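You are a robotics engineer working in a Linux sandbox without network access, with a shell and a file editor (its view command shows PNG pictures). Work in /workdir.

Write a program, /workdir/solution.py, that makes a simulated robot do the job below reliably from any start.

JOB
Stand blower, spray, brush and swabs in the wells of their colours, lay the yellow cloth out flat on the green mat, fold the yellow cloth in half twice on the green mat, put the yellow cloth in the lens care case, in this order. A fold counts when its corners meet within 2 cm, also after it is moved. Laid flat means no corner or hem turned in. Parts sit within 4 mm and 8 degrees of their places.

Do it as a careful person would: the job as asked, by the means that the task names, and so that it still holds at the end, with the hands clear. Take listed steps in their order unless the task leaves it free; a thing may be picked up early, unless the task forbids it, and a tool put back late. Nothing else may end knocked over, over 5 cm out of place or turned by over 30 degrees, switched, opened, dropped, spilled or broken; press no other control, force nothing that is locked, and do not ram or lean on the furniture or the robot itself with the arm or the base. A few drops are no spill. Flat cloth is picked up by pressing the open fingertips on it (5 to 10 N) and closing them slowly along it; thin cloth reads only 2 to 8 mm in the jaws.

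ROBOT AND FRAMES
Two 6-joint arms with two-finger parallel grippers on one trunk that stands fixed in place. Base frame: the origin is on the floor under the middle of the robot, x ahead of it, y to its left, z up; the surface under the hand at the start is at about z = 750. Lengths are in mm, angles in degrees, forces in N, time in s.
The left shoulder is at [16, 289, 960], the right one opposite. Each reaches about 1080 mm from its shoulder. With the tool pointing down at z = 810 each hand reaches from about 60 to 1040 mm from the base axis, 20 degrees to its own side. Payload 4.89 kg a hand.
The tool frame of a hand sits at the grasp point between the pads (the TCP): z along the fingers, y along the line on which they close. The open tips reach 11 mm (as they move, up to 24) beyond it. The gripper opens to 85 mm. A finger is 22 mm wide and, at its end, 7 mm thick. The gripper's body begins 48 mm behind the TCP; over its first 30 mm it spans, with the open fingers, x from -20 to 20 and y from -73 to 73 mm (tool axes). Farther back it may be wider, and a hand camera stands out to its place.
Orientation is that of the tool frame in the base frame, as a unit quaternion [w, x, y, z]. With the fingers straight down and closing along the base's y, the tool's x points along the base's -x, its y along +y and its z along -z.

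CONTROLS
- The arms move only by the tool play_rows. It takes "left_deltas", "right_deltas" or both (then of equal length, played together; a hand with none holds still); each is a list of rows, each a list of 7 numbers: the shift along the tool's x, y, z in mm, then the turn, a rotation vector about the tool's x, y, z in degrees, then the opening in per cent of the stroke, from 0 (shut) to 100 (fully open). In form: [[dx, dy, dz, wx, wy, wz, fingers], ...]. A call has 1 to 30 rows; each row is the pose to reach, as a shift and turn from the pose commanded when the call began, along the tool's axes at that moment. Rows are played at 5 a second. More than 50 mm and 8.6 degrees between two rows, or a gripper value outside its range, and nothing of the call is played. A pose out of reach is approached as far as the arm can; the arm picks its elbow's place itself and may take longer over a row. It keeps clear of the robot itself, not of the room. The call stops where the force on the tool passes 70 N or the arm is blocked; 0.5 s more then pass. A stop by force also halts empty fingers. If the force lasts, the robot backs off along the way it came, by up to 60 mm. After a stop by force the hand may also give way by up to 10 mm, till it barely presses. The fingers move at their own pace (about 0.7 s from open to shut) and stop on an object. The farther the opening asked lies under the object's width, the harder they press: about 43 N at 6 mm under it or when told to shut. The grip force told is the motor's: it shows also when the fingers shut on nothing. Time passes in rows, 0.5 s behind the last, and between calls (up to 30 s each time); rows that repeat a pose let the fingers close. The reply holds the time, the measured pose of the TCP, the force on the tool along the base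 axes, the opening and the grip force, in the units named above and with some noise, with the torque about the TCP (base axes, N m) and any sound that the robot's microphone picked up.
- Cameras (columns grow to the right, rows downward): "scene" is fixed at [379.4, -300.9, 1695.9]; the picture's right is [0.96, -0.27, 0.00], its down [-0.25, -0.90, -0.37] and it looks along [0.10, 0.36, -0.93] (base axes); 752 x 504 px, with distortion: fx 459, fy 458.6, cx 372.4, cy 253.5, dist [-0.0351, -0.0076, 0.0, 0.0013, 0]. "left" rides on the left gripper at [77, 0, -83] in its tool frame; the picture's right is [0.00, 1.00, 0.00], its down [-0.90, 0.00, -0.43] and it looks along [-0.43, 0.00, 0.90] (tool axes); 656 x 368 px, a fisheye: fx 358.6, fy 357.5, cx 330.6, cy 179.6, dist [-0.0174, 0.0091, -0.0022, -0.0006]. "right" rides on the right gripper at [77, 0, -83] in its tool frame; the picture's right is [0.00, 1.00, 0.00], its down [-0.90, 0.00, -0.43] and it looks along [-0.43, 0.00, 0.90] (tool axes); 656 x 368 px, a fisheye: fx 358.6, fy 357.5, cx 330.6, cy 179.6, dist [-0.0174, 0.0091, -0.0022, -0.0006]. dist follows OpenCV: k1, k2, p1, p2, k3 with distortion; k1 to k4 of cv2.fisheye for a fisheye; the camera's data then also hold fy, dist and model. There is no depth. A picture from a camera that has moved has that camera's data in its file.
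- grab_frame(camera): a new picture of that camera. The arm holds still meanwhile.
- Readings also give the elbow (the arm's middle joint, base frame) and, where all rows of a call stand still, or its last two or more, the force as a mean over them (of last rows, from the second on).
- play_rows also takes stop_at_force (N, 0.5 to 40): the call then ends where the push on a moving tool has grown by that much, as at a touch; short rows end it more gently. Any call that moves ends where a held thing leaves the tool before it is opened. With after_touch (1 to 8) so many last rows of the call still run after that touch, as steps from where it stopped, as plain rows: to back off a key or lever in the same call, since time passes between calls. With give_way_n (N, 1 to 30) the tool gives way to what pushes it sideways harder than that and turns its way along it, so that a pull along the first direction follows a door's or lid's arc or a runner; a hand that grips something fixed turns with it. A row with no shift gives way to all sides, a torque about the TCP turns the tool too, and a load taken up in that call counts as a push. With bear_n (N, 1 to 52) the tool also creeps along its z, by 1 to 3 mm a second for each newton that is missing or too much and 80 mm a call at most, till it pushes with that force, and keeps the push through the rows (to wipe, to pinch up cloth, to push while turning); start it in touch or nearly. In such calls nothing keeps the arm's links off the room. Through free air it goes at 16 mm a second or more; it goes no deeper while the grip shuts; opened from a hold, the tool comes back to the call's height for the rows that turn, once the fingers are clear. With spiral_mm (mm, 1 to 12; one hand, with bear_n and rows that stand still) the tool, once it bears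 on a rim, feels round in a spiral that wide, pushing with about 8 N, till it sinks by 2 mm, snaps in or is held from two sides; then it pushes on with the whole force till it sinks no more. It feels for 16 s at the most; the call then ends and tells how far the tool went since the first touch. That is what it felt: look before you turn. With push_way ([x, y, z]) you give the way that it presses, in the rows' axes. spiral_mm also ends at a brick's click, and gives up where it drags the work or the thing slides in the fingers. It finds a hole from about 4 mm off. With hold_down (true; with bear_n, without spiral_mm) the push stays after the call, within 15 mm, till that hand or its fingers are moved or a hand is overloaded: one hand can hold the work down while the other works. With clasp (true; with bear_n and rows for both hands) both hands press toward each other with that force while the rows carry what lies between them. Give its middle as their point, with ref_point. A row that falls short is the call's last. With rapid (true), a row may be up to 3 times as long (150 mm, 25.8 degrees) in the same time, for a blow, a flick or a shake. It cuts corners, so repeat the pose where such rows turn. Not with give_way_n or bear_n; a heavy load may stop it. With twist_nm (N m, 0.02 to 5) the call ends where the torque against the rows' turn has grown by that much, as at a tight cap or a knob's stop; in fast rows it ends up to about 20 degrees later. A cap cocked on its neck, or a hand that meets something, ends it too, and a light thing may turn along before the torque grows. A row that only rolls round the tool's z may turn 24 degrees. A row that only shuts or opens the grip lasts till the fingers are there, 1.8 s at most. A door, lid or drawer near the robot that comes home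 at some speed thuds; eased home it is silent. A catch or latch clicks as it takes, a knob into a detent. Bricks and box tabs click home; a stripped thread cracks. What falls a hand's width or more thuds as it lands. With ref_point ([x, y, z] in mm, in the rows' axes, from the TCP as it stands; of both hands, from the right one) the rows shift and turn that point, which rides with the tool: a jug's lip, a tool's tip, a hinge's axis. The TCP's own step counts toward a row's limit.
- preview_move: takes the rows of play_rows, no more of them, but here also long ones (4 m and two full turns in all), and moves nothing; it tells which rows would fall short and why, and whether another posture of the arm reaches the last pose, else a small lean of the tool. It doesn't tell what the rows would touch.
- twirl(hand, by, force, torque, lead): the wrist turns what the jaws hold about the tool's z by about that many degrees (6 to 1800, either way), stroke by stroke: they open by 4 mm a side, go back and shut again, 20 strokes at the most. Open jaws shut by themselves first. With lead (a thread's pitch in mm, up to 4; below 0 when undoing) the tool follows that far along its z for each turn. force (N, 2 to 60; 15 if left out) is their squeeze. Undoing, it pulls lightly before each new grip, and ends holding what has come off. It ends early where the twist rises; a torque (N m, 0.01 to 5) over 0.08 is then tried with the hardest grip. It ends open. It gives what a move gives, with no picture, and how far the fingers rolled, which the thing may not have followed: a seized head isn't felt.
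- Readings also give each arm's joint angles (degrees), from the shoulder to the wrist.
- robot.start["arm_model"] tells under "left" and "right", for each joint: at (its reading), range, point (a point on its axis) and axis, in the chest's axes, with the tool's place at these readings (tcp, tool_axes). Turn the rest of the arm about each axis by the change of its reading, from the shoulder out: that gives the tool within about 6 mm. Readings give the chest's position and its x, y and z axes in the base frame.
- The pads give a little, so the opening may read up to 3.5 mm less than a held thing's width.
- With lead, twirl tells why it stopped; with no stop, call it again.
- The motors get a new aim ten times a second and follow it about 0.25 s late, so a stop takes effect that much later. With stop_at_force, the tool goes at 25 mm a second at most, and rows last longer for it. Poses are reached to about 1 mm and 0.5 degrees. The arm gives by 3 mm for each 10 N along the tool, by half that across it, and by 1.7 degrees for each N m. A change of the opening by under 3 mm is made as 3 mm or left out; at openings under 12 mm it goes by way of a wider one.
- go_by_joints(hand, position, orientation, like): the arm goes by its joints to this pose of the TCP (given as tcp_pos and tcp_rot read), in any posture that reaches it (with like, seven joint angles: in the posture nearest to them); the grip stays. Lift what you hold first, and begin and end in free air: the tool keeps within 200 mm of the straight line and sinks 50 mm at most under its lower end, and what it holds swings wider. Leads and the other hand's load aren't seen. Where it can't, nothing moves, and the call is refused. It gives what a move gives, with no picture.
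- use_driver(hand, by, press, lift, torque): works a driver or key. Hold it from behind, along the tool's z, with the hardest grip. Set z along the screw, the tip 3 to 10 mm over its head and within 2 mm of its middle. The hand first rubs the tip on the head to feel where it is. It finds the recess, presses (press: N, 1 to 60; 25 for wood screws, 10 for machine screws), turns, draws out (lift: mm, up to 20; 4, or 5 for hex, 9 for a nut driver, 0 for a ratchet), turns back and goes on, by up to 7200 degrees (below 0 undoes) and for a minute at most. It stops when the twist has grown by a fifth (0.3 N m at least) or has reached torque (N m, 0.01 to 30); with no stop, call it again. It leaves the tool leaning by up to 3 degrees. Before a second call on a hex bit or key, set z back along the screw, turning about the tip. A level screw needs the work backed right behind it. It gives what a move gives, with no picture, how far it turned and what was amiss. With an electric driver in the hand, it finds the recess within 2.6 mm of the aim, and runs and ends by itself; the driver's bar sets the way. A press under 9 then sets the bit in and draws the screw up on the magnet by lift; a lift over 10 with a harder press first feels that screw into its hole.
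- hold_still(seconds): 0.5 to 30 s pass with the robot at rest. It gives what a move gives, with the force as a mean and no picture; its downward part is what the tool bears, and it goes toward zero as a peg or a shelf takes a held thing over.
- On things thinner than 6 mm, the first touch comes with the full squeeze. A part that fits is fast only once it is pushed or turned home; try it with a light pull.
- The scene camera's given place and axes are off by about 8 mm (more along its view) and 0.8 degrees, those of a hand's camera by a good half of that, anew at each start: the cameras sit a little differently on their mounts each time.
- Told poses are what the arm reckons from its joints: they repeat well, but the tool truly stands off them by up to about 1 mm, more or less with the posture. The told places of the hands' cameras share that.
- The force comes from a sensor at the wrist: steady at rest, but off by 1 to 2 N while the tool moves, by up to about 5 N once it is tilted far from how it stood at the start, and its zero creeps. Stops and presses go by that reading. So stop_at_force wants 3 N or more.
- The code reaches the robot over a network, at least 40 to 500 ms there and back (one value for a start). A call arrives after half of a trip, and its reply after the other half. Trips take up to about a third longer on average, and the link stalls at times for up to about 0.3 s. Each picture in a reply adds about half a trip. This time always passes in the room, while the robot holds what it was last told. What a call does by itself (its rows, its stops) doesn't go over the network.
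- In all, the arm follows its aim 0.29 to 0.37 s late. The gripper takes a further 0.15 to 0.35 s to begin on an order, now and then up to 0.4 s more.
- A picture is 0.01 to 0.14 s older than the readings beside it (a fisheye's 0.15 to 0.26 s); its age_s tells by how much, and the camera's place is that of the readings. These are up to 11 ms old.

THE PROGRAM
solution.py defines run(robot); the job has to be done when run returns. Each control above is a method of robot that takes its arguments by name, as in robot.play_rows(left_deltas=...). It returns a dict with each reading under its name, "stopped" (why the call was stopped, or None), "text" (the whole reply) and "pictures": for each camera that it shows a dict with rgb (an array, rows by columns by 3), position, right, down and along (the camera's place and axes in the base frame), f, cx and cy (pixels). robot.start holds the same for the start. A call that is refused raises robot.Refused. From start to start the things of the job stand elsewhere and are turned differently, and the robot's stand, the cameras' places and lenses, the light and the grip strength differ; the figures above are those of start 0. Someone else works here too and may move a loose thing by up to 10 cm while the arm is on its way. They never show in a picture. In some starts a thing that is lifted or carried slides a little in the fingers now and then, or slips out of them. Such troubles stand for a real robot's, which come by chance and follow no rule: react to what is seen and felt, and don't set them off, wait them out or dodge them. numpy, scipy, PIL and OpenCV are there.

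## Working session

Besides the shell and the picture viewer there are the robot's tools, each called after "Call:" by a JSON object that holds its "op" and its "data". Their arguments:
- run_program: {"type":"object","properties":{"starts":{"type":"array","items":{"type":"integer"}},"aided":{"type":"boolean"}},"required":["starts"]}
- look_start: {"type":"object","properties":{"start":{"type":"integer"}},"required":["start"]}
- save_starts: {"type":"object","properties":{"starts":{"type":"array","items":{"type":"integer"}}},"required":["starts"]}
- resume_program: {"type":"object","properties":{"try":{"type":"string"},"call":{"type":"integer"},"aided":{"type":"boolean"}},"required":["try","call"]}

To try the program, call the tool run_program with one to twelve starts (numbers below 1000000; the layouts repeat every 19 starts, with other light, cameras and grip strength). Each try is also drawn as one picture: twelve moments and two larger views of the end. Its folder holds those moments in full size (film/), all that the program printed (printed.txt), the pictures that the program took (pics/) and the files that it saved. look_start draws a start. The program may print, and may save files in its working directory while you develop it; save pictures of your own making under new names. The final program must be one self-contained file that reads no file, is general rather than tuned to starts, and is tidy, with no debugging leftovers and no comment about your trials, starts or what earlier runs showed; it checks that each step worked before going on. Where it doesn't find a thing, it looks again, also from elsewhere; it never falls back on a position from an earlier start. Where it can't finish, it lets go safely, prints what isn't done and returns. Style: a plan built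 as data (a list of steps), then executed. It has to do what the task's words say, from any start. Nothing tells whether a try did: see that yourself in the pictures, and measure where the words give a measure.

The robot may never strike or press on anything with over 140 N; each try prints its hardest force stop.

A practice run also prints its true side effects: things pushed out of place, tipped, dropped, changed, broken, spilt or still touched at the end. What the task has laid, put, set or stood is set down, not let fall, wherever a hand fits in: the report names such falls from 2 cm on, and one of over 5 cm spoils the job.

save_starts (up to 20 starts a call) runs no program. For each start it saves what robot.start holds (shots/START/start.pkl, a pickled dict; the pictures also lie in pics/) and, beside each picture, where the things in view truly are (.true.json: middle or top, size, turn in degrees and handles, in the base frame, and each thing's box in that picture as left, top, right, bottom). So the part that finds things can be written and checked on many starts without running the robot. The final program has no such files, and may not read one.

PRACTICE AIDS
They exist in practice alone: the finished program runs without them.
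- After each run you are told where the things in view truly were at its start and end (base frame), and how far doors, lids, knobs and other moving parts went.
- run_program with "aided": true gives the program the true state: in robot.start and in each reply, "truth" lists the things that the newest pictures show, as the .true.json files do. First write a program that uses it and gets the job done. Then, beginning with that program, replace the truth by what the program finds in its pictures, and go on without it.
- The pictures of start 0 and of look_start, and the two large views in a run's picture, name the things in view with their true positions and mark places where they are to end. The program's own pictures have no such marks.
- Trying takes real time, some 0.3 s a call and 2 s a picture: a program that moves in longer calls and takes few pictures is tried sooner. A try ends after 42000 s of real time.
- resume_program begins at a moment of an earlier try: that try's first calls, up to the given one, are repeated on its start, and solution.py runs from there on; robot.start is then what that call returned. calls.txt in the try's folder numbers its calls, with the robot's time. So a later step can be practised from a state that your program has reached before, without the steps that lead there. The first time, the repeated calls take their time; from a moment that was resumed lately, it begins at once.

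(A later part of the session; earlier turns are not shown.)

```bash
cd /workdir; cat dev/src/20_vision.py
```

```text
# ---------------------------------------------------------------- colours

# Hue range (0 to 180, may wrap), least saturation, least brightness.
COLOURS = {
    'wood': (170, 15, 45, 30),
    'orange': (5, 18, 120, 70),
    'yellow': (18, 36, 70, 45),
    'green': (40, 88, 70, 25),
    'blue': (98, 120, 80, 35),
    'purple': (128, 158, 70, 30),
}


def is_colour(rgb, name):
    low, high, saturation, brightness = COLOURS[name]
    h, s, v = cv2.split(cv2.cvtColor(rgb, cv2.COLOR_RGB2HSV))
    hue = (h >= low) & (h <= high) if low < high else (h >= low) | (h <= high)
    return hue & (s >= saturation) & (v >= brightness)


def ramp(x, low, high):
    return np.clip((x - low) / (high - low), 0, 1).astype(np.float32)


def likeness(rgb, name):
    """How much each pixel looks like the paint of an item or of its well, 0 to 1."""
    soft = cv2.GaussianBlur(rgb, (0, 0), 0.7)
    r, g, b = np.moveaxis(soft.astype(np.float32) + 4, -1, 0)
    top = np.maximum(np.maximum(r, g), b)
    colourless = ramp((top - np.minimum(np.minimum(r, g), b)) / top, 0.42, 0.25)
    if name == 'plain':
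        return colourless
    if name == 'dark':
        return ramp(r / np.median(r), 0.75, 0.45)
    if name == 'orange':
        return is_colour(soft, name) * ramp((g - b) / top, 0.15, 0.27)
    if name == 'green':
        return is_colour(soft, name) * ramp(b / g, 0.67, 0.57)
    return is_colour(soft, name).astype(np.float32)


def largest_patch(mask):
    labels, count = ndimage.label(mask)
    return labels == 1 + np.argmax(np.bincount(labels.ravel())[1:]) if count else mask


def climb(score, start, steps):
    """The nearest maximum of a score."""
    start = np.asarray(start, float)
    found = minimize(lambda x: -score(x), start, method='Nelder-Mead',
                     options={'initial_simplex': np.vstack([start, start + np.diag(steps)]),
                              'xatol': 0.03, 'fatol': 1e-4})
    return found.x, -found.fun


def grid(*ranges):
    """All combinations of (half width, step) offsets."""
    axes = [np.arange(-half, half + step / 2, step) for half, step in ranges]
    return np.stack(np.meshgrid(*axes, indexing='ij'), -1).reshape(-1, len(axes))


# ---------------------------------------------------------------- the mat

MAT_SIZE = np.array([296.0, 320.0])
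Spot = namedtuple('Spot', 'middle angle')


def find_mat(views, near, half):
    """The mat, placed by its near, far and right edges; the case may cover its left part."""
    plans = [Plan(view, near, half, MAT_Z, 2.0) for view in views]
    green = np.any([is_colour(p.rgb, 'green') & p.seen for p in plans], axis=0)
    patch = largest_patch(ndimage.binary_opening(green, np.ones((9, 9))))
    if patch.sum() * 4 < 0.3 * MAT_SIZE.prod():
        return None
    points = plans[0].xy[patch & ~ndimage.binary_erosion(patch)]
    angle = min(np.arange(-20, 20.1, 0.25),
                key=lambda a: np.ptp(turned(points, -a)[:, 0]) - np.percentile(turned(points - points.mean(0), -a)[:, 1], 1)
                + np.percentile(turned(points - points.mean(0), -a)[:, 1], 12))
    x, y = turned(points, -angle).T
    if abs(np.ptp(x) - MAT_SIZE[0]) > 25:
        return None
    middle = [(x.min() + x.max()) / 2, np.percentile(y, 6) - 1 + MAT_SIZE[1] / 2]
    return Spot(turned(middle, angle), float(angle))


# ---------------------------------------------------------------- the items

# parts: (colour, [(height, radius), ...]) from the foot up; well: place in the case's own axes.
Item = namedtuple('Item', 'name colour parts width grip_height well well_radius')
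ITEMS = (
    Item('blower', 'orange', [('orange', [(0, 17), (20, 17), (32, 22), (52, 22), (68, 8)]),
                              ('dark', [(68, 6.5), (98, 2)])], 44, 56, (-68, 98.3), 20),
    Item('spray', 'blue', [('blue', [(0, 15), (58, 15)]),
                           ('plain', [(58, 9), (68, 9), (68.1, 6.5), (83, 6.5)])], 30, 53, (-18, 98.3), 18),
    Item('brush', 'green', [('green', [(0, 11), (48, 11)]), (None, [(48, 8.5), (60, 8.5)]),
                            ('plain', [(60, 8), (78, 11.5), (88, 6)])], 22, 50, (27, 98.3), 14),
    Item('swabs', 'purple', [('purple', [(0, 13), (62, 13)]),
                             ('plain', [(62, 14), (74, 14)])], 26, 48, (71, 98.3), 16),
)
CIRCLE = np.array([unit(a) for a in range(0, 360, 6)])


def item_height(item):
    return item.parts[-1][1][-1][0]


def slices(item):
    """Height, radius and part number of thin slices of an item."""
    rows = []
    for number, (_, profile) in enumerate(item.parts):
        heights, radii = np.array(profile, float).T
        for h in np.linspace(heights[0], heights[-1], int(np.ptp(heights) / 2) + 1):
            rows.append((h, np.interp(h, heights, radii), number))
    return np.array(rows).T


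def discs(item, eye, foot):
    """An upright item's slices as the eye throws them on the level of its foot."""
    heights, radii, numbers = slices(item)
    gain = (eye[2] - foot[2]) / (eye[2] - foot[2] - heights)
    return eye[:2] + (foot[:2] - eye[:2]) * gain[:, None], radii * gain, numbers.astype(int)


def outline(middles, radii):
    """Points and outward normals round a union of discs."""
    points = middles[:, None] + radii[:, None, None] * CIRCLE
    depth = (radii - norm(points[:, :, None] - middles)).max(axis=2)
    points, normals = points[depth < 0.02], np.broadcast_to(CIRCLE, points.shape)[depth < 0.02]
    _, keep = np.unique(np.round(points / 2.5), axis=0, return_index=True)
    return points[keep], normals[keep]


def item_scores(view, item, feet):
    """For each foot place, how well the colours show the item upright there; and the share of it in view."""
    feet = np.asarray(feet, float)
    maps = {c: likeness(view.rgb, c) for c, _ in item.parts if c}
    clear = (view.clear * ~is_colour(view.rgb, 'yellow')).astype(np.float32)
    away = feet[:, :2] - view.eye[:2]
    distances = norm(away)
    along = away / np.maximum(distances, 1e-6)[:, None]
    across = along[:, ::-1] * [-1, 1]
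    scores, shares = np.zeros(len(feet)), np.zeros(len(feet))
    bands = np.round(distances / 20)
    for band in np.unique(bands):
        chosen = np.flatnonzero(bands == band)
        foot = at(view.eye[:2] + [distances[chosen].mean(), 0], feet[0, 2])
        middles, radii, numbers = discs(item, view.eye, foot)
        middles = middles - foot[:2]
        rim, normals = outline(middles, radii)
        cells = grid((2 * radii.max() + middles[-1, 0], 3.0), (radii.max(), 3.0))
        inside = norm(cells[:, None] - middles) < radii
        owner = np.where(inside, numbers, -1).max(axis=1)

        def mean_of(image, local, most):
            local = local[np.linspace(0, len(local) - 1, min(most, len(local))).astype(int)]
            xy = (feet[chosen, None, :2] + local[:, :1] * along[chosen, None] + local[:, 1:] * across[chosen, None])
            points = np.dstack([xy, np.full(xy.shape[:2], feet[0, 2])])
            seen = view.sample(clear, points)
            return (view.sample(image, points) * seen).sum(axis=1) / np.maximum(seen.sum(axis=1), 1), seen.mean(axis=1)

        body = cells[owner == 0] if (owner == 0).sum() > 5 else rim
        head_colour = item.parts[-1][0]
        in_body, share = mean_of(maps[item.colour], body, 50)
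        round_body, _ = mean_of(maps[item.colour], rim + 4 * normals, 40)
        in_head, _ = mean_of(maps[head_colour], cells[owner == len(item.parts) - 1], 25)
        scores[chosen] = (in_body - round_body) * (0.4 + 0.6 * in_head)
        shares[chosen] = share
    return scores, shares


def edge_score(view, item, foot):
    """A score of the sideways shift of an upright item: the colour step across its outline."""
    plan = Plan(view, foot, 230, foot[2], 0.75)
    logs = np.log(cv2.GaussianBlur(plan.rgb.astype(np.float32), (0, 0), 0.8) + 12)
    layers = [logs[..., 1] * 0.7, (logs[..., 0] - logs[..., 1]) * 1.5, (logs[..., 1] - logs[..., 2]) * 1.5]
    middles, radii, _ = discs(item, view.eye, foot)
    rim, normals = outline(middles, radii)
    nearest = np.abs(norm(rim[:, None] - middles) - radii).argmin(axis=1)
    gain = (radii / slices(item)[1])[nearest, None]
    keep = plan.read(ndimage.binary_erosion(plan.seen, iterations=6) * 1.0, rim) > 0.9
    rim, normals, gain = rim[keep], normals[keep], gain[keep]

    def score(shift):
        points = rim + gain * np.asarray(shift)[..., None, :]
        steps = [plan.read(layer, points + 1.2 * normals) - plan.read(layer, points - 1.2 * normals) for layer in layers]
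        return np.sqrt(np.sqrt(np.square(steps).sum(axis=0))).sum(axis=-1) / 60
    return score


def find_item(views, item, near, half, level=TABLE_Z, exclude=None):
    """Where an item stands upright, or None."""
    def best_of(places):
        feet = np.column_stack([places, np.full(len(places), level)])
        scores, shares = np.moveaxis(np.array([item_scores(v, item, feet) for v in views]), 1, 0)
        weights = ramp(shares, 0.3, 0.7)
        total = (scores * weights).sum(axis=0) / np.maximum(weights.sum(axis=0), 1)
        return places[total.argmax()], total.max()

    places = np.asarray(near) + grid((half, 4.0), (half, 4.0))
    if exclude is not None:
        places = places[~exclude(places)]
    place, score = best_of(places)
    place, score = best_of(place + grid((6, 1.0), (6, 1.0)))
    note('item', item.name, place, score)
    if score < 0.25:
        return None
    edges = [edge_score(v, item, at(place, level)) for v in views]
    shifts = grid((4, 1.0), (4, 1.0))
    start = shifts[sum(edge(shifts) for edge in edges).argmax()]
    return place + climb(lambda x: sum(edge(x) for edge in edges), start, [0.5, 0.5])[0]


# ---------------------------------------------------------------- the case

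CASE_SIZE = np.array([200.0, 275.0])
CASE_TOP_Z, WELL_TOP_Z, CASE_FLOOR_Z = 779.0, 772.0, 755.0
TRAY_MIDDLE, TRAY_SIZE = np.array([0.0, -38.0]), np.array([194.0, 193.0])
CASE_WALLS = [((-98.5, -136), (-98.5, 136)), ((98.5, -136), (98.5, 136)), ((-98.5, -136), (98.5, -136)),
              ((-98.5, 136), (98.5, 136)), ((-98.5, 60), (98.5, 60))]


def on_case(case, local):
    return case.middle + turned(local, case.angle)


def ridge_score(view, points, normals, z, width):
    """A score of the case's place: how much brighter than their sides the given thin rims are."""
    image = np.log(cv2.GaussianBlur(view.rgb.astype(np.float32).sum(axis=2), (0, 0), 0.8) + 30)
    local = points + np.array([0, -width, width])[:, None, None] * normals
    clear = cv2.erode(view.clear, np.ones((5, 5)), borderValue=0)

    def score(x):
        xy = turned(local, x[2]) + x[:2]
        uv = view.project(np.dstack([xy, np.full(xy.shape[:2], z + (x[3] if len(x) > 3 else 0))]))
        index = [uv[..., 1], uv[..., 0]]
        rim, one, other = ndimage.map_coordinates(image, index, order=1, mode='nearest')
        seen = ndimage.map_coordinates(clear, index, order=0).all(axis=0)
        return (np.tanh(2 * rim - one - other) * seen).sum() / len(points)
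    return score


def wall_score(view):
    points = np.concatenate([np.linspace(a, b, 40) for a, b in CASE_WALLS])
    normals = np.concatenate([[(1, 0) if a[0] == b[0] else (0, 1)] * 40 for a, b in CASE_WALLS])
    return ridge_score(view, points, normals, CASE_TOP_Z, 3.5)


def ring_score(view, items):
    points = np.concatenate([item.well + item.well_radius * CIRCLE for item in items])
    return ridge_score(view, points, np.concatenate([CIRCLE] * len(items)), WELL_TOP_Z, 2.6)


def find_case(views, near, half):
    """The case, by its grey shape and the colours of its wells, then by the rims of its walls."""
    step = 4.0
    plans = [Plan(view, near, half + 200, WELL_TOP_Z + 4, step / 2) for view in views]
    seen = np.maximum(sum(p.seen.astype(np.float32) for p in plans), 1)

    def merged(maps, size):
        return cv2.blur(sum(m * p.seen for m, p in zip(maps, plans)).astype(np.float32) / seen, (size, size))

    grey = merged([2 * likeness(p.rgb, 'plain') - 1 for p in plans], 5)
    paints = [merged([likeness(p.rgb, item.colour) for p in plans], 19) for item in ITEMS]
    body = grid((88, 44), (125, 25))
    body = body[body[:, 1] < 60]
    edge = np.concatenate([np.linspace(a, b, 6, endpoint=False) for a, b in
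                           zip(box_corners(0, CASE_SIZE + 34), np.roll(box_corners(0, CASE_SIZE + 34), 1, axis=0))])
    margin, size = int(200 / (step / 2)), len(grey)

    def shifted(image, local, angle):
        rows, cols = np.round(turned(local, angle) / (step / 2)).astype(int) + margin
        return image[rows:rows + size - 2 * margin:2, cols:cols + size - 2 * margin:2]

    best = (-np.inf, None)
    for angle in np.arange(0, 360, 4.0):
        shape = (sum(shifted(grey, p, angle) for p in body) / len(body)
                 - sum(shifted(grey, p, angle) for p in edge) / len(edge))
        colour = sum(np.minimum(shifted(paint, item.well, angle), 0.3) for paint, item in zip(paints, ITEMS))
        total = (shape + colour) * (colour > 0.35)
        index = np.unravel_index(total.argmax(), total.shape)
        if total[index] > best[0]:
            best = (total[index], np.array([*plans[0].xy[margin + 2 * index[0], margin + 2 * index[1]], angle]))
    if best[0] < 1.2:
        return None
    rims = [score for view in views for score in (wall_score(view), ring_score(view, ITEMS))]

    def score(x):
        return sum(rim(x) for rim in rims) / len(views)

    guess = best[1]
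    for offsets in (grid((24, 3), (9, 3), (3, 1.5)), grid((3, 1), (3, 1), (1.5, 0.5))):
        guess = max(guess + np.column_stack([turned(offsets[:, :2], guess[2]), offsets[:, 2]]), key=score)
    guess, height = climb(score, guess, [0.5, 0.5, 0.3])
    note('case', guess, best[0], height)
    return Spot(guess[:2], wrap(guess[2])) if height > 0.15 else None


def find_well(view, case, item, empty):
    """From close by: the case as its bright rims show it, set by the item's own well; None if they are elsewhere."""
    rings, walls, own = ring_score(view, empty), wall_score(view), ring_score(view, [item])
    guess = np.array([*case.middle, case.angle])
    guess = max(guess + grid((6, 1), (6, 1), (0, 1)), key=lambda x: rings(x) + walls(x))
    guess, _ = climb(lambda x: rings(x) + walls(x), [*guess, 0], [0.5, 0.5, 0.3, 1.0])
    shift, height = climb(lambda x: own([*(guess[:2] + x), *guess[2:]]), [0, 0], [0.4, 0.4])
    note('well', guess, shift, height)
    return Spot(guess[:2] + shift, wrap(guess[2])) if height > 0.25 and norm(shift) < 2.5 else None


# ---------------------------------------------------------------- the cloth

CLOTH_SIDE = 246.0
SPACING = 2.0       # between the points of an outline

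# inward: heading of the bisector into the cloth; rise: how far two views of it differ, nil where it lies flat.
Corner = namedtuple('Corner', 'tip inward angle rise index')
# outline: anticlockwise from above; middle, size, angle: the smallest rectangle round it.
Cloth = namedtuple('Cloth', 'outline corners area middle size angle')


def cross(a, b):
    return a[..., 0] * b[..., 1] - a[..., 1] * b[..., 0]


def area_of(outline):
    return cross(outline, np.roll(outline, -1, axis=0)).sum() / 2


def line_through(points):
    """A point and the direction of the best line through points."""
    middle = points.mean(axis=0)
    way = np.linalg.svd(points - middle, full_matrices=False)[2][0]
    return middle, way * np.sign(way @ (points[-1] - points[0]))


def meeting(a, b):
    return a[0] + a[1] * cross(b[0] - a[0], b[1]) / cross(a[1], b[1])


def yellow_patch(plan):
    yellow = ndimage.binary_opening(is_colour(cv2.GaussianBlur(plan.rgb, (0, 0), 0.8), 'yellow'), np.ones((3, 3)))
    return ndimage.binary_fill_holes(largest_patch(yellow & plan.seen))


def outline_of(plan, patch):
    contours, _ = cv2.findContours(patch.astype(np.uint8), cv2.RETR_EXTERNAL, cv2.CHAIN_APPROX_NONE)
    points = ndimage.gaussian_filter1d(plan.place(contours[0][:, 0]), 1.5, axis=0, mode='wrap')
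    points = points if area_of(points) > 0 else points[::-1]
    points = np.vstack([points, points[:1]])
    along = np.concatenate([[0], np.cumsum(norm(np.diff(points, axis=0)))])
    return np.column_stack([np.interp(np.arange(0, along[-1], SPACING), along, c) for c in points.T])


def corners_of(outline, rises):
    """The pointed places of an outline."""
    before, after = outline - np.roll(outline, 9, axis=0), np.roll(outline, -9, axis=0) - outline
    turns = np.degrees(np.arctan2(cross(before, after), (before * after).sum(axis=1)))
    rises = ndimage.uniform_filter1d(rises, 31, mode='wrap')
    corners = []
    for index in np.flatnonzero((turns > 35) & (turns == ndimage.maximum_filter1d(turns, 15, mode='wrap'))):
        one, two = (line_through(outline.take(index + way * np.arange(2, 17), axis=0, mode='wrap')) for way in (1, -1))
        angle = wrap(heading(two[1]) - heading(one[1]), 180)
        if 20 < angle < 150:
            tip = meeting(one, two)
            tip = tip if norm(tip - outline[index]) < 5 else outline[index]
            corners.append(Corner(tip, heading(one[1]) + angle / 2, angle, rises[index], index))
    return corners


def find_cloth(views, near, level=MAT_Z, whole=True, half=300):
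    """The cloth as far as the views agree on it; with `whole`, None unless each shows all of it."""
    plans = [Plan(view, near, half, level + 2) for view in views]
    patches = [yellow_patch(plan) for plan in plans]
    if whole and any((patch & ~ndimage.binary_erosion(plan.seen, iterations=3)).any() for plan, patch in zip(plans, patches)):
        return None
    common = largest_patch(np.all(patches, axis=0))
    if common.sum() < 3000:
        return None
    outline = outline_of(plans[0], common)
    rises = plans[0].read(ndimage.distance_transform_edt(np.any(patches, axis=0)), outline) - 1
    middle, size, angle = cv2.minAreaRect(outline.astype(np.float32))
    size = size[::-1] if abs(wrap(angle, 0, 180)) > 45 else size
    return Cloth(outline, corners_of(outline, rises), common.sum(), np.array(middle), np.array(size), wrap(angle, 0, 90))


def corner_near(cloth, xy, within):
    corners = [c for c in (cloth.corners if cloth else []) if norm(c.tip - xy) < within]
    return min(corners, key=lambda c: norm(c.tip - xy), default=None)


def is_flat(cloth):
    """Four square corners, a full side apart: no corner or hem is turned in."""
    tips = np.array([c.tip for c in cloth.corners if abs(c.angle - 90) < 16]).reshape(-1, 2)
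    sides = norm(tips - np.roll(tips, 1, axis=0))
    return len(tips) == 4 and np.abs(sides - CLOTH_SIDE).max() < 11 and cloth.area > 0.94 * CLOTH_SIDE ** 2
```

```bash
cd /workdir; cat dev/src/40_items.py
```

```text
# ---------------------------------------------------------------- the work place

CLEAR_Z = 905.0     # a hand's grasp point at this height passes over everything on the table


class Bench:
    """The robot and what is known of the things before it."""

    def __init__(self, robot):
        self.rig = Rig(robot)
        self.mat = None
        self.case = None
        self.case_home = None
        self.loose = {}     # item name -> where it stands on the table
        self.stood = []     # the items in their wells
        self.heap = np.zeros((0, 2))
        self.cloth = None
        self.busy = None    # the hand that carries an item

    def on_mat(self, x, y):
        return self.mat.middle + turned([x, y], self.mat.angle)

    def idle_gap(self, hand):
        return self.rig.aim[hand].gap if hand == self.busy else OPEN

    def rest_pose(self, hand):
        return Pose(np.array([340.0, OUTWARD[hand] * 520, 1030.0]), 0.0, self.idle_gap(hand))

    def park(self, *hands):
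        rig = self.rig
        away = [hand for hand in hands if norm(rig.aim[hand].pos - self.rest_pose(hand).pos) > 10]
        if away:
            rig.move({hand: rig.over(hand, self.rest_pose(hand), CLEAR_Z) for hand in away})

    def look(self, hand, pose):
        pose = pose._replace(gap=self.idle_gap(hand))
        self.rig.go(hand, *self.rig.over(hand, pose, CLEAR_Z), hold=2)
        return self.rig.view(hand)

    def look_at(self, hand, xy, height, yaw=0.0):
        """A view with a place in the middle of the part of the picture that the fingers leave free."""
        pose = camera_over(xy, height, yaw, 0.3 * (height - TABLE_Z))
        while not self.rig.reaches(hand, pose):
            pose = pose._replace(pos=pose.pos + at(unit(heading(self.rig.shoulder[hand] - pose.pos)), 0) * 10)
        return self.look(hand, pose)

    def overview(self):
        """Views of the whole work place, from the scene camera and from both hands."""
        rig = self.rig
        self.park(*HANDS)
        views = [rig.view('scene')]
        for hand in HANDS:
            views.append(self.look_at(hand, self.on_mat(0, OUTWARD[hand] * 280), 1150))
        return views


def survey(bench):
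    """Finds the mat, measures how the cameras sit, then finds the case, the items and the cloth."""
    rig = bench.rig
    start_views = [View(picture) for picture in rig.robot.start['pictures'].values()]
    bench.park(*HANDS)
    shots = [('scene', rig.picture('scene'))]
    ahead = np.array([600.0, 0.0])
    mat = find_mat([View(shots[0][1])], ahead, 500) or find_mat(start_views, ahead, 500)
    for hand in HANDS:
        if mat is None:
            mat = find_mat([bench.look_at(hand, ahead + [0, OUTWARD[hand] * 100], 1250)], ahead, 500)
            bench.park(hand)
    if mat is None:
        raise Trouble('the green mat is not in sight')
    bench.mat = mat
    for yaw, height, back in ((80, 1010, 90), (0, 1100, 130), (-80, 1050, 110)):
        rig.move({hand: [camera_over(bench.on_mat(-40, OUTWARD[hand] * 240), height, OUTWARD[hand] * yaw, back)]
                  for hand in HANDS}, hold=2)
        shots += [(hand, rig.picture(hand)) for hand in HANDS]
    rig.mounts, misses = fit_mounts(shots, mat.middle)
    note('mounts', rig.mounts, len(misses), np.median(misses))
    views = [View(picture, rig.mounts[name]) for name, picture in shots]
    bench.mat = find_mat(views, mat.middle, 300) or mat
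    bench.case = find_case(views[:1] + views[1::2], bench.on_mat(0, 250), 300)
    if bench.case is None:
        locate_case(bench, 'left')
    take_stock(bench, views[:1] + views[2::2], bench.on_mat(0, -280), 300)


def take_stock(bench, views, near, half):
    """Notes where the loose items and the cloth are."""
    for item in ITEMS:
        if item not in bench.stood:
            place = find_item(views, item, near, half, exclude=lambda xy: in_case(bench, xy))
            if place is not None:
                bench.loose[item.name] = place
    plan = Plan(views[0], near, half, TABLE_Z + 15, 10.0)
    bench.heap = plan.xy[largest_patch(is_colour(plan.rgb, 'yellow'))]


def in_case(bench, xy):
    return box_distance(xy, bench.case.middle, CASE_SIZE, bench.case.angle) < 8


def locate_case(bench, hand, view=None):
    """Finds the case again: in a given view, then from above, then from everywhere."""
    near = bench.case.middle if bench.case else bench.on_mat(0, 250)
    case = view and find_case([view], near, 130)
    case = case or find_case([bench.look_at(hand, near, 1100)], near, 200)
    case = case or find_case(bench.overview(), bench.on_mat(0, 200), 450)
    if not case:
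        raise Trouble('the lens care case is not in sight')
    bench.case = case
    return case


# ---------------------------------------------------------------- standing the items

def obstacles(bench, but=None):
    """Places, radii and top heights of what stands about."""
    things = [(bench.loose[i.name], i.width / 2, TABLE_Z + item_height(i))
              for i in ITEMS if i.name in bench.loose and i is not but]
    things += [(on_case(bench.case, i.well), i.width / 2, CASE_FLOOR_Z + item_height(i)) for i in bench.stood]
    return things


def hand_clearance(bench, xy, yaw, but=None):
    """The room between a low hand (fingers, knuckles and camera) and the things that stand about."""
    room = [min(box_distance(place, xy, (34, 136), yaw), box_distance(place, xy - unit(yaw) * 70, (50, 40), yaw) + 25) - radius
            for place, radius, _ in obstacles(bench, but)]
    return min(room, default=100.0)


def grasp_yaw(bench, hand, item, place, liked):
    def merit(yaw):
        tips = place + np.outer([-1, 1], unit(yaw + 90)) * (item.width / 2 + 16)
        cloth = min(norm(bench.heap[:, None] - tips).min(initial=30.0), 30)
        return min(hand_clearance(bench, place, yaw, item), 25) + 0.4 * cloth - 0.02 * abs(yaw - liked)
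    return max(bench.rig.bearing(hand, place) + np.arange(-140, 141, 10), key=merit)


def carry_path(bench, item, start, goal):
    """Poses that take an item from one pose to another, as low as the things on the way allow."""
    count = int(max(norm(goal.pos[:2] - start.pos[:2]) / 15, 1)) + 1
    poses = [between(start, goal, share) for share in np.linspace(0, 1, count + 1)]
    xy = np.array([pose.pos[:2] for pose in poses])
    foot = np.full(len(xy), MAT_Z + 12)
    foot[box_distance(xy, bench.case.middle, CASE_SIZE, bench.case.angle) < 45] = CASE_TOP_Z + 14
    if len(bench.heap):
        foot[norm(xy[:, None] - bench.heap).min(axis=1) < item.width / 2 + 12] = TABLE_Z + 70
    for place, radius, top in obstacles(bench, item):
        for k, pose in enumerate(poses):
            if norm(xy[k] - place) < radius + item.width / 2 + 8 or \
                    box_distance(place, xy[k], (30, item.width + 24), pose.yaw) < radius + 4:
                foot[k] = max(foot[k], top + 10)
            elif box_distance(place, xy[k], (40, 140), pose.yaw) < radius + 6:
                foot[k] = max(foot[k], top - item.grip_height - 5)
    foot = ndimage.maximum_filter1d(foot, 3)
    foot = np.max(foot - 15 * np.abs(np.arange(len(xy))[:, None] - np.arange(len(xy))), axis=1)
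    lifted = [pose._replace(pos=at(pose.pos, z + item.grip_height)) for pose, z in zip(poses, foot)]
    bends = [k for k in range(len(xy)) if k in (0, len(xy) - 1) or abs(foot[k - 1] - 2 * foot[k] + foot[k + 1]) > 1]
    return [lifted[k] for k in bends] + [goal]


def holds(rig, hand, item):
    return -4.5 < rig.width(hand) - item.width < 7


def pick_item(bench, hand, item, liked_yaw):
    """Takes an upright item from the table; False if it is not where it was last seen or is missed."""
    rig = bench.rig
    gap = item.width + 24
    place = bench.loose[item.name]
    height = CLEAR_Z
    for _ in range(5):
        yaw = grasp_yaw(bench, hand, item, place, liked_yaw) if height == CLEAR_Z else rig.aim[hand].yaw
        pose = Pose(at(place, height), yaw, gap)
        if not rig.reaches(hand, pose):
            return False
        rig.go(hand, *(rig.over(hand, pose, CLEAR_Z) if height == CLEAR_Z else [pose]), hold=2)
        view = rig.view(hand)
        seen = find_item([view], item, place, 130, exclude=lambda xy: in_case(bench, xy))
        if seen is None:
            del bench.loose[item.name]
            return False
        shift, place = norm(seen - place), seen
        bench.loose[item.name] = place
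        if height < CLEAR_Z and shift < 4:
            break
        height = CLEAR_Z if shift > 15 else TABLE_Z + item_height(item) + tip_reach(gap) + 8
    else:
        return False
    grip = Pose(at(place, TABLE_Z + item.grip_height), rig.aim[hand].yaw, gap)
    rig.go(hand, grip._replace(pos=at(place, height)))
    if rig.go(hand, grip, step=5, stop_at_force=5):
        rig.go(hand, rig.changed(hand, 70))
        return False
    rig.go(hand, grip._replace(gap=item.width + 6), grip._replace(gap=item.width - 7), hold=1)
    if not holds(rig, hand, item):
        rig.go(hand, grip, rig.changed(hand, 70, gap=gap))
        return False
    del bench.loose[item.name]
    bench.busy = hand
    return True


def let_go(bench, hand, item):
    """Opens the fingers round a standing item and lifts them clear of it."""
    rig, bench.busy = bench.rig, None
    loose = rig.changed(hand, gap=item.width + 12)
    rig.go(hand, loose, hold=1)
    rig.go(hand, loose._replace(pos=loose.pos + [0, 0, item_height(item) - item.grip_height + 35]), step=20)


def set_down(bench, hand, item, place):
    rig = bench.rig
    above = rig.changed(hand, pos=at(place, MAT_Z + item.grip_height + 12))
    rig.go(hand, *carry_path(bench, item, rig.aim[hand], above), step=30)
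    rig.go(hand, rig.changed(hand, -30), step=3, stop_at_force=4)
    let_go(bench, hand, item)
    bench.loose[item.name] = np.asarray(place, float)


def free_spot(bench, item, hands):
    """A place on or by the mat, clear of other things, that the given hands reach."""
    def merit(xy):
        room = [norm(xy - place) - radius for place, radius, _ in obstacles(bench, item)]
        room += [box_distance(xy, bench.case.middle, CASE_SIZE, bench.case.angle) + 20,
                 norm(bench.heap - xy).min(initial=200.0) + 20]
        return min(*room, 95) - 0.05 * norm(xy - bench.on_mat(-40, -60))
    places = [bench.on_mat(x - 10, y - 20) for x, y in grid((80, 20), (120, 20))]
    return max((xy for xy in places
                if all(bench.rig.reaches(h, Pose(at(xy, CLEAR_Z), 0.0, OPEN), 25) for h in hands)), key=merit)


def well_poses(bench, hand, item):
    """Where the hand holds an item to look at its well, and where the item then stands in it."""
    well = on_case(bench.case, item.well)
    for yaw in (*bench.rig.yaws(hand, well, bench.case.angle + 180, 360), *bench.rig.yaws(hand, well, bench.case.angle, 360)):
        across = unit(bench.case.angle + 90)
        looking = Pose(at(well - 45 * across, CASE_TOP_Z + 16 + item.grip_height), yaw, item.width - 7)
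        seated = looking._replace(pos=at(well, CASE_FLOOR_Z + item.grip_height))
        if all(bench.rig.reaches(hand, p._replace(pos=at(p.pos, CLEAR_Z + 20))) for p in (looking, seated)):
            return looking, seated
    return None


def lower_into(rig, hand, item, mouth):
    """Lowers the held item into the well under a pose, feeling round the rim if it catches; True once it is in."""
    def depth():
        return WELL_TOP_Z + item.grip_height - rig.pos(hand)[2]

    rig.go(hand, mouth._replace(pos=at(mouth.pos, rig.aim[hand].pos[2])), mouth, step=15, hold=1)
    rig.go(hand, mouth._replace(pos=mouth.pos - [0, 0, 38]), step=3, stop_at_force=5)
    caught = depth()
    note('depth', caught)
    if caught > 12:
        return True
    rig.go(hand, rig.aim[hand], hold=2, bear_n=9, spiral_mm=5)
    note('spiral', depth(), rig.pos(hand) - mouth.pos, rig.readings['text'][:400].replace('\n', ' | '))
    return depth() > min(caught + 9, 13)


def put_in_well(bench, hand, item):
    """Stands the held item in its well; False if it is still in the hand."""
    rig = bench.rig
    empty = [i for i in ITEMS if i not in bench.stood]
    for _ in range(3):
        poses = well_poses(bench, hand, item)
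        if poses is None:
            return False
        looking, seated = poses
        rig.go(hand, *carry_path(bench, item, rig.aim[hand], looking), step=35, hold=2)
        if not holds(rig, hand, item):
            raise Slipped(item.name)
        case = find_well(rig.view(hand), bench.case, item, empty)
        if case is None:
            rig.go(hand, rig.changed(hand, 170), hold=2)
            locate_case(bench, hand, rig.view(hand))
            continue
        bench.case = case
        if lower_into(rig, hand, item, seated._replace(pos=at(on_case(case, item.well), WELL_TOP_Z + 9 + item.grip_height))):
            let_go(bench, hand, item)
            return True
        rig.go(hand, rig.changed(hand, 30), step=15)
    return False


def stands_in_well(bench, hand, item):
    rig = bench.rig
    rig.go(hand, rig.changed(hand, pos=at(rig.aim[hand].pos, CLEAR_Z + 10), gap=OPEN), hold=2)
    view = rig.view(hand)
    for _ in range(2):
        well = on_case(bench.case, item.well)
        place = find_item([view], item, well, 12, CASE_FLOOR_Z)
        note('stands', None if place is None else place - well)
        if place is not None and norm(place - well) < 5:
            return True
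        view = bench.look_at(hand, bench.case.middle, 1080)
        locate_case(bench, hand, view)
    return False


def stand_item(bench, item):
    rig = bench.rig
    for _ in range(8):
        if item.name not in bench.loose:
            take_stock(bench, bench.overview(), bench.on_mat(0, -100), 500)
            if item.name not in bench.loose:
                continue
        above = Pose(at(bench.loose[item.name], CLEAR_Z), 0.0, OPEN)
        takers = [hand for hand in HANDS[::-1] if rig.reaches(hand, above, 20)]
        if not takers:
            raise Trouble(f'the {item.name} is out of reach')
        hand = next((h for h in takers if well_poses(bench, h, item)), takers[0])
        bench.park(other(hand))
        poses = well_poses(bench, hand, item)
        try:
            if not pick_item(bench, hand, item, poses[0].yaw if poses else rig.aim[hand].yaw):
                continue
            if not put_in_well(bench, hand, item):
                set_down(bench, hand, item, free_spot(bench, item, HANDS))
            elif stands_in_well(bench, hand, item):
                bench.stood.append(item)
                return
        except (Slipped, Blocked):
            bench.busy = None
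            rig.go(hand, rig.changed(hand, 80, gap=OPEN))
    raise Trouble(f'the {item.name} does not stand in its well')


# ---------------------------------------------------------------- making room on the mat

WORK_SIZE = MAT_SIZE + [40, -10]


def free_table(views, case, near):
    """A map of how far each place is from anything that lies on the table, the case apart."""
    plans = [Plan(view, near, 420, TABLE_Z, 3.0) for view in views]
    bare = np.any([(is_colour(p.rgb, 'wood') | is_colour(p.rgb, 'green')) & p.seen for p in plans], axis=0)
    bare |= box_distance(plans[0].xy, case.middle, CASE_SIZE, case.angle) < 18
    return plans[0], ndimage.distance_transform_edt(~ndimage.binary_opening(~bare, np.ones((4, 4)))) * 3.0


def slide_case(bench, goal):
    """Takes the case by a wall of its tray and slides it, unturned, till its middle is at the goal."""
    rig, hand = bench.rig, 'left'
    bench.park(other(hand))
    for _ in range(4):
        case = locate_case(bench, hand)
        shift = goal - case.middle
        if norm(shift) < 12:
            return
        grips = []
        for local, along in (((0, -136), 0), ((-98.5, -45), 90), ((98.5, -45), 90)):
            xy = on_case(case, local)
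            for yaw in rig.yaws(hand, xy, case.angle + along):
                pose = Pose(at(xy, CASE_TOP_Z + 6), yaw, 24.0)
                if all(rig.reaches(hand, pose._replace(pos=at(p, CLEAR_Z))) for p in (xy, xy + shift)):
                    grips.append((min(hand_clearance(bench, xy, yaw), 50) - 0.3 * xy[1] - 0.05 * abs(yaw), pose))
        if not grips:
            break
        pose = max(grips, key=lambda grip: grip[0])[1]
        above = pose._replace(pos=pose.pos + [0, 0, 26])
        try:
            rig.go(hand, *rig.over(hand, above, CLEAR_Z))
            if not rig.go(hand, pose, step=5, stop_at_force=6):
                rig.go(hand, pose._replace(gap=0.0), hold=1)
                if rig.width(hand) > 0.4:
                    rig.go(hand, rig.changed(hand, 4), hold=2)
                    end = rig.changed(hand, pos=rig.aim[hand].pos + at(shift, 0))
                    rig.go(hand, between(rig.aim[hand], end, 0.03), between(rig.aim[hand], end, 0.97), end, step=8)
                    rig.go(hand, rig.changed(hand, -4), step=2)
        except (Slipped, Blocked):
            pass
        rig.go(hand, rig.changed(hand, gap=24.0))
        rig.go(hand, rig.changed(hand, 40))
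    if norm(goal - locate_case(bench, hand).middle) > 25:
        raise Trouble('the case could not be slid')


def make_room(bench):
    """Slides the case off the part of the mat that the cloth needs."""
    bench.park('right')
    view = bench.look_at('left', bench.case.middle + [30, 60], 1150)
    case = locate_case(bench, 'left', view)
    rim = np.concatenate([on_case(case, np.linspace(a, b, 25)) for a, b in CASE_WALLS[:4]])

    def overlap(shift):
        return max(-box_distance(rim + shift, bench.mat.middle, WORK_SIZE, bench.mat.angle).min(), 0)

    if overlap(np.zeros(2)) < 15:
        return
    views = [view, bench.look_at('left', case.middle + [60, 140], 1120, -70), bench.rig.view('scene')]
    plan, room = free_table(views, case, case.middle + [0, 60])
    front = turned(rim - bench.mat.middle, -bench.mat.angle)[:, 0].min() + MAT_SIZE[0] / 2
    over_table = rim[turned(rim - bench.mat.middle, -bench.mat.angle)[:, 0] > 50 - MAT_SIZE[0] / 2]

    def cost(shift):
        tight = max(15 - min(plan.read(room, over_table + shift * [1, share]).min() for share in (0.5, 1)), 0)
        return norm(shift) + 6 * overlap(shift) + 30 * tight + 30 * max(min(front, 0) - front - shift[0], 0)

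    shift = min(grid((60, 10), (110, 5)) + [-20, 110], key=cost)
    note('shift', shift, cost(shift))
    bench.case_home = case.middle
    slide_case(bench, case.middle + shift)


def case_back(bench):
    if bench.case_home is not None:
        slide_case(bench, bench.case_home)
        bench.case_home = None
```

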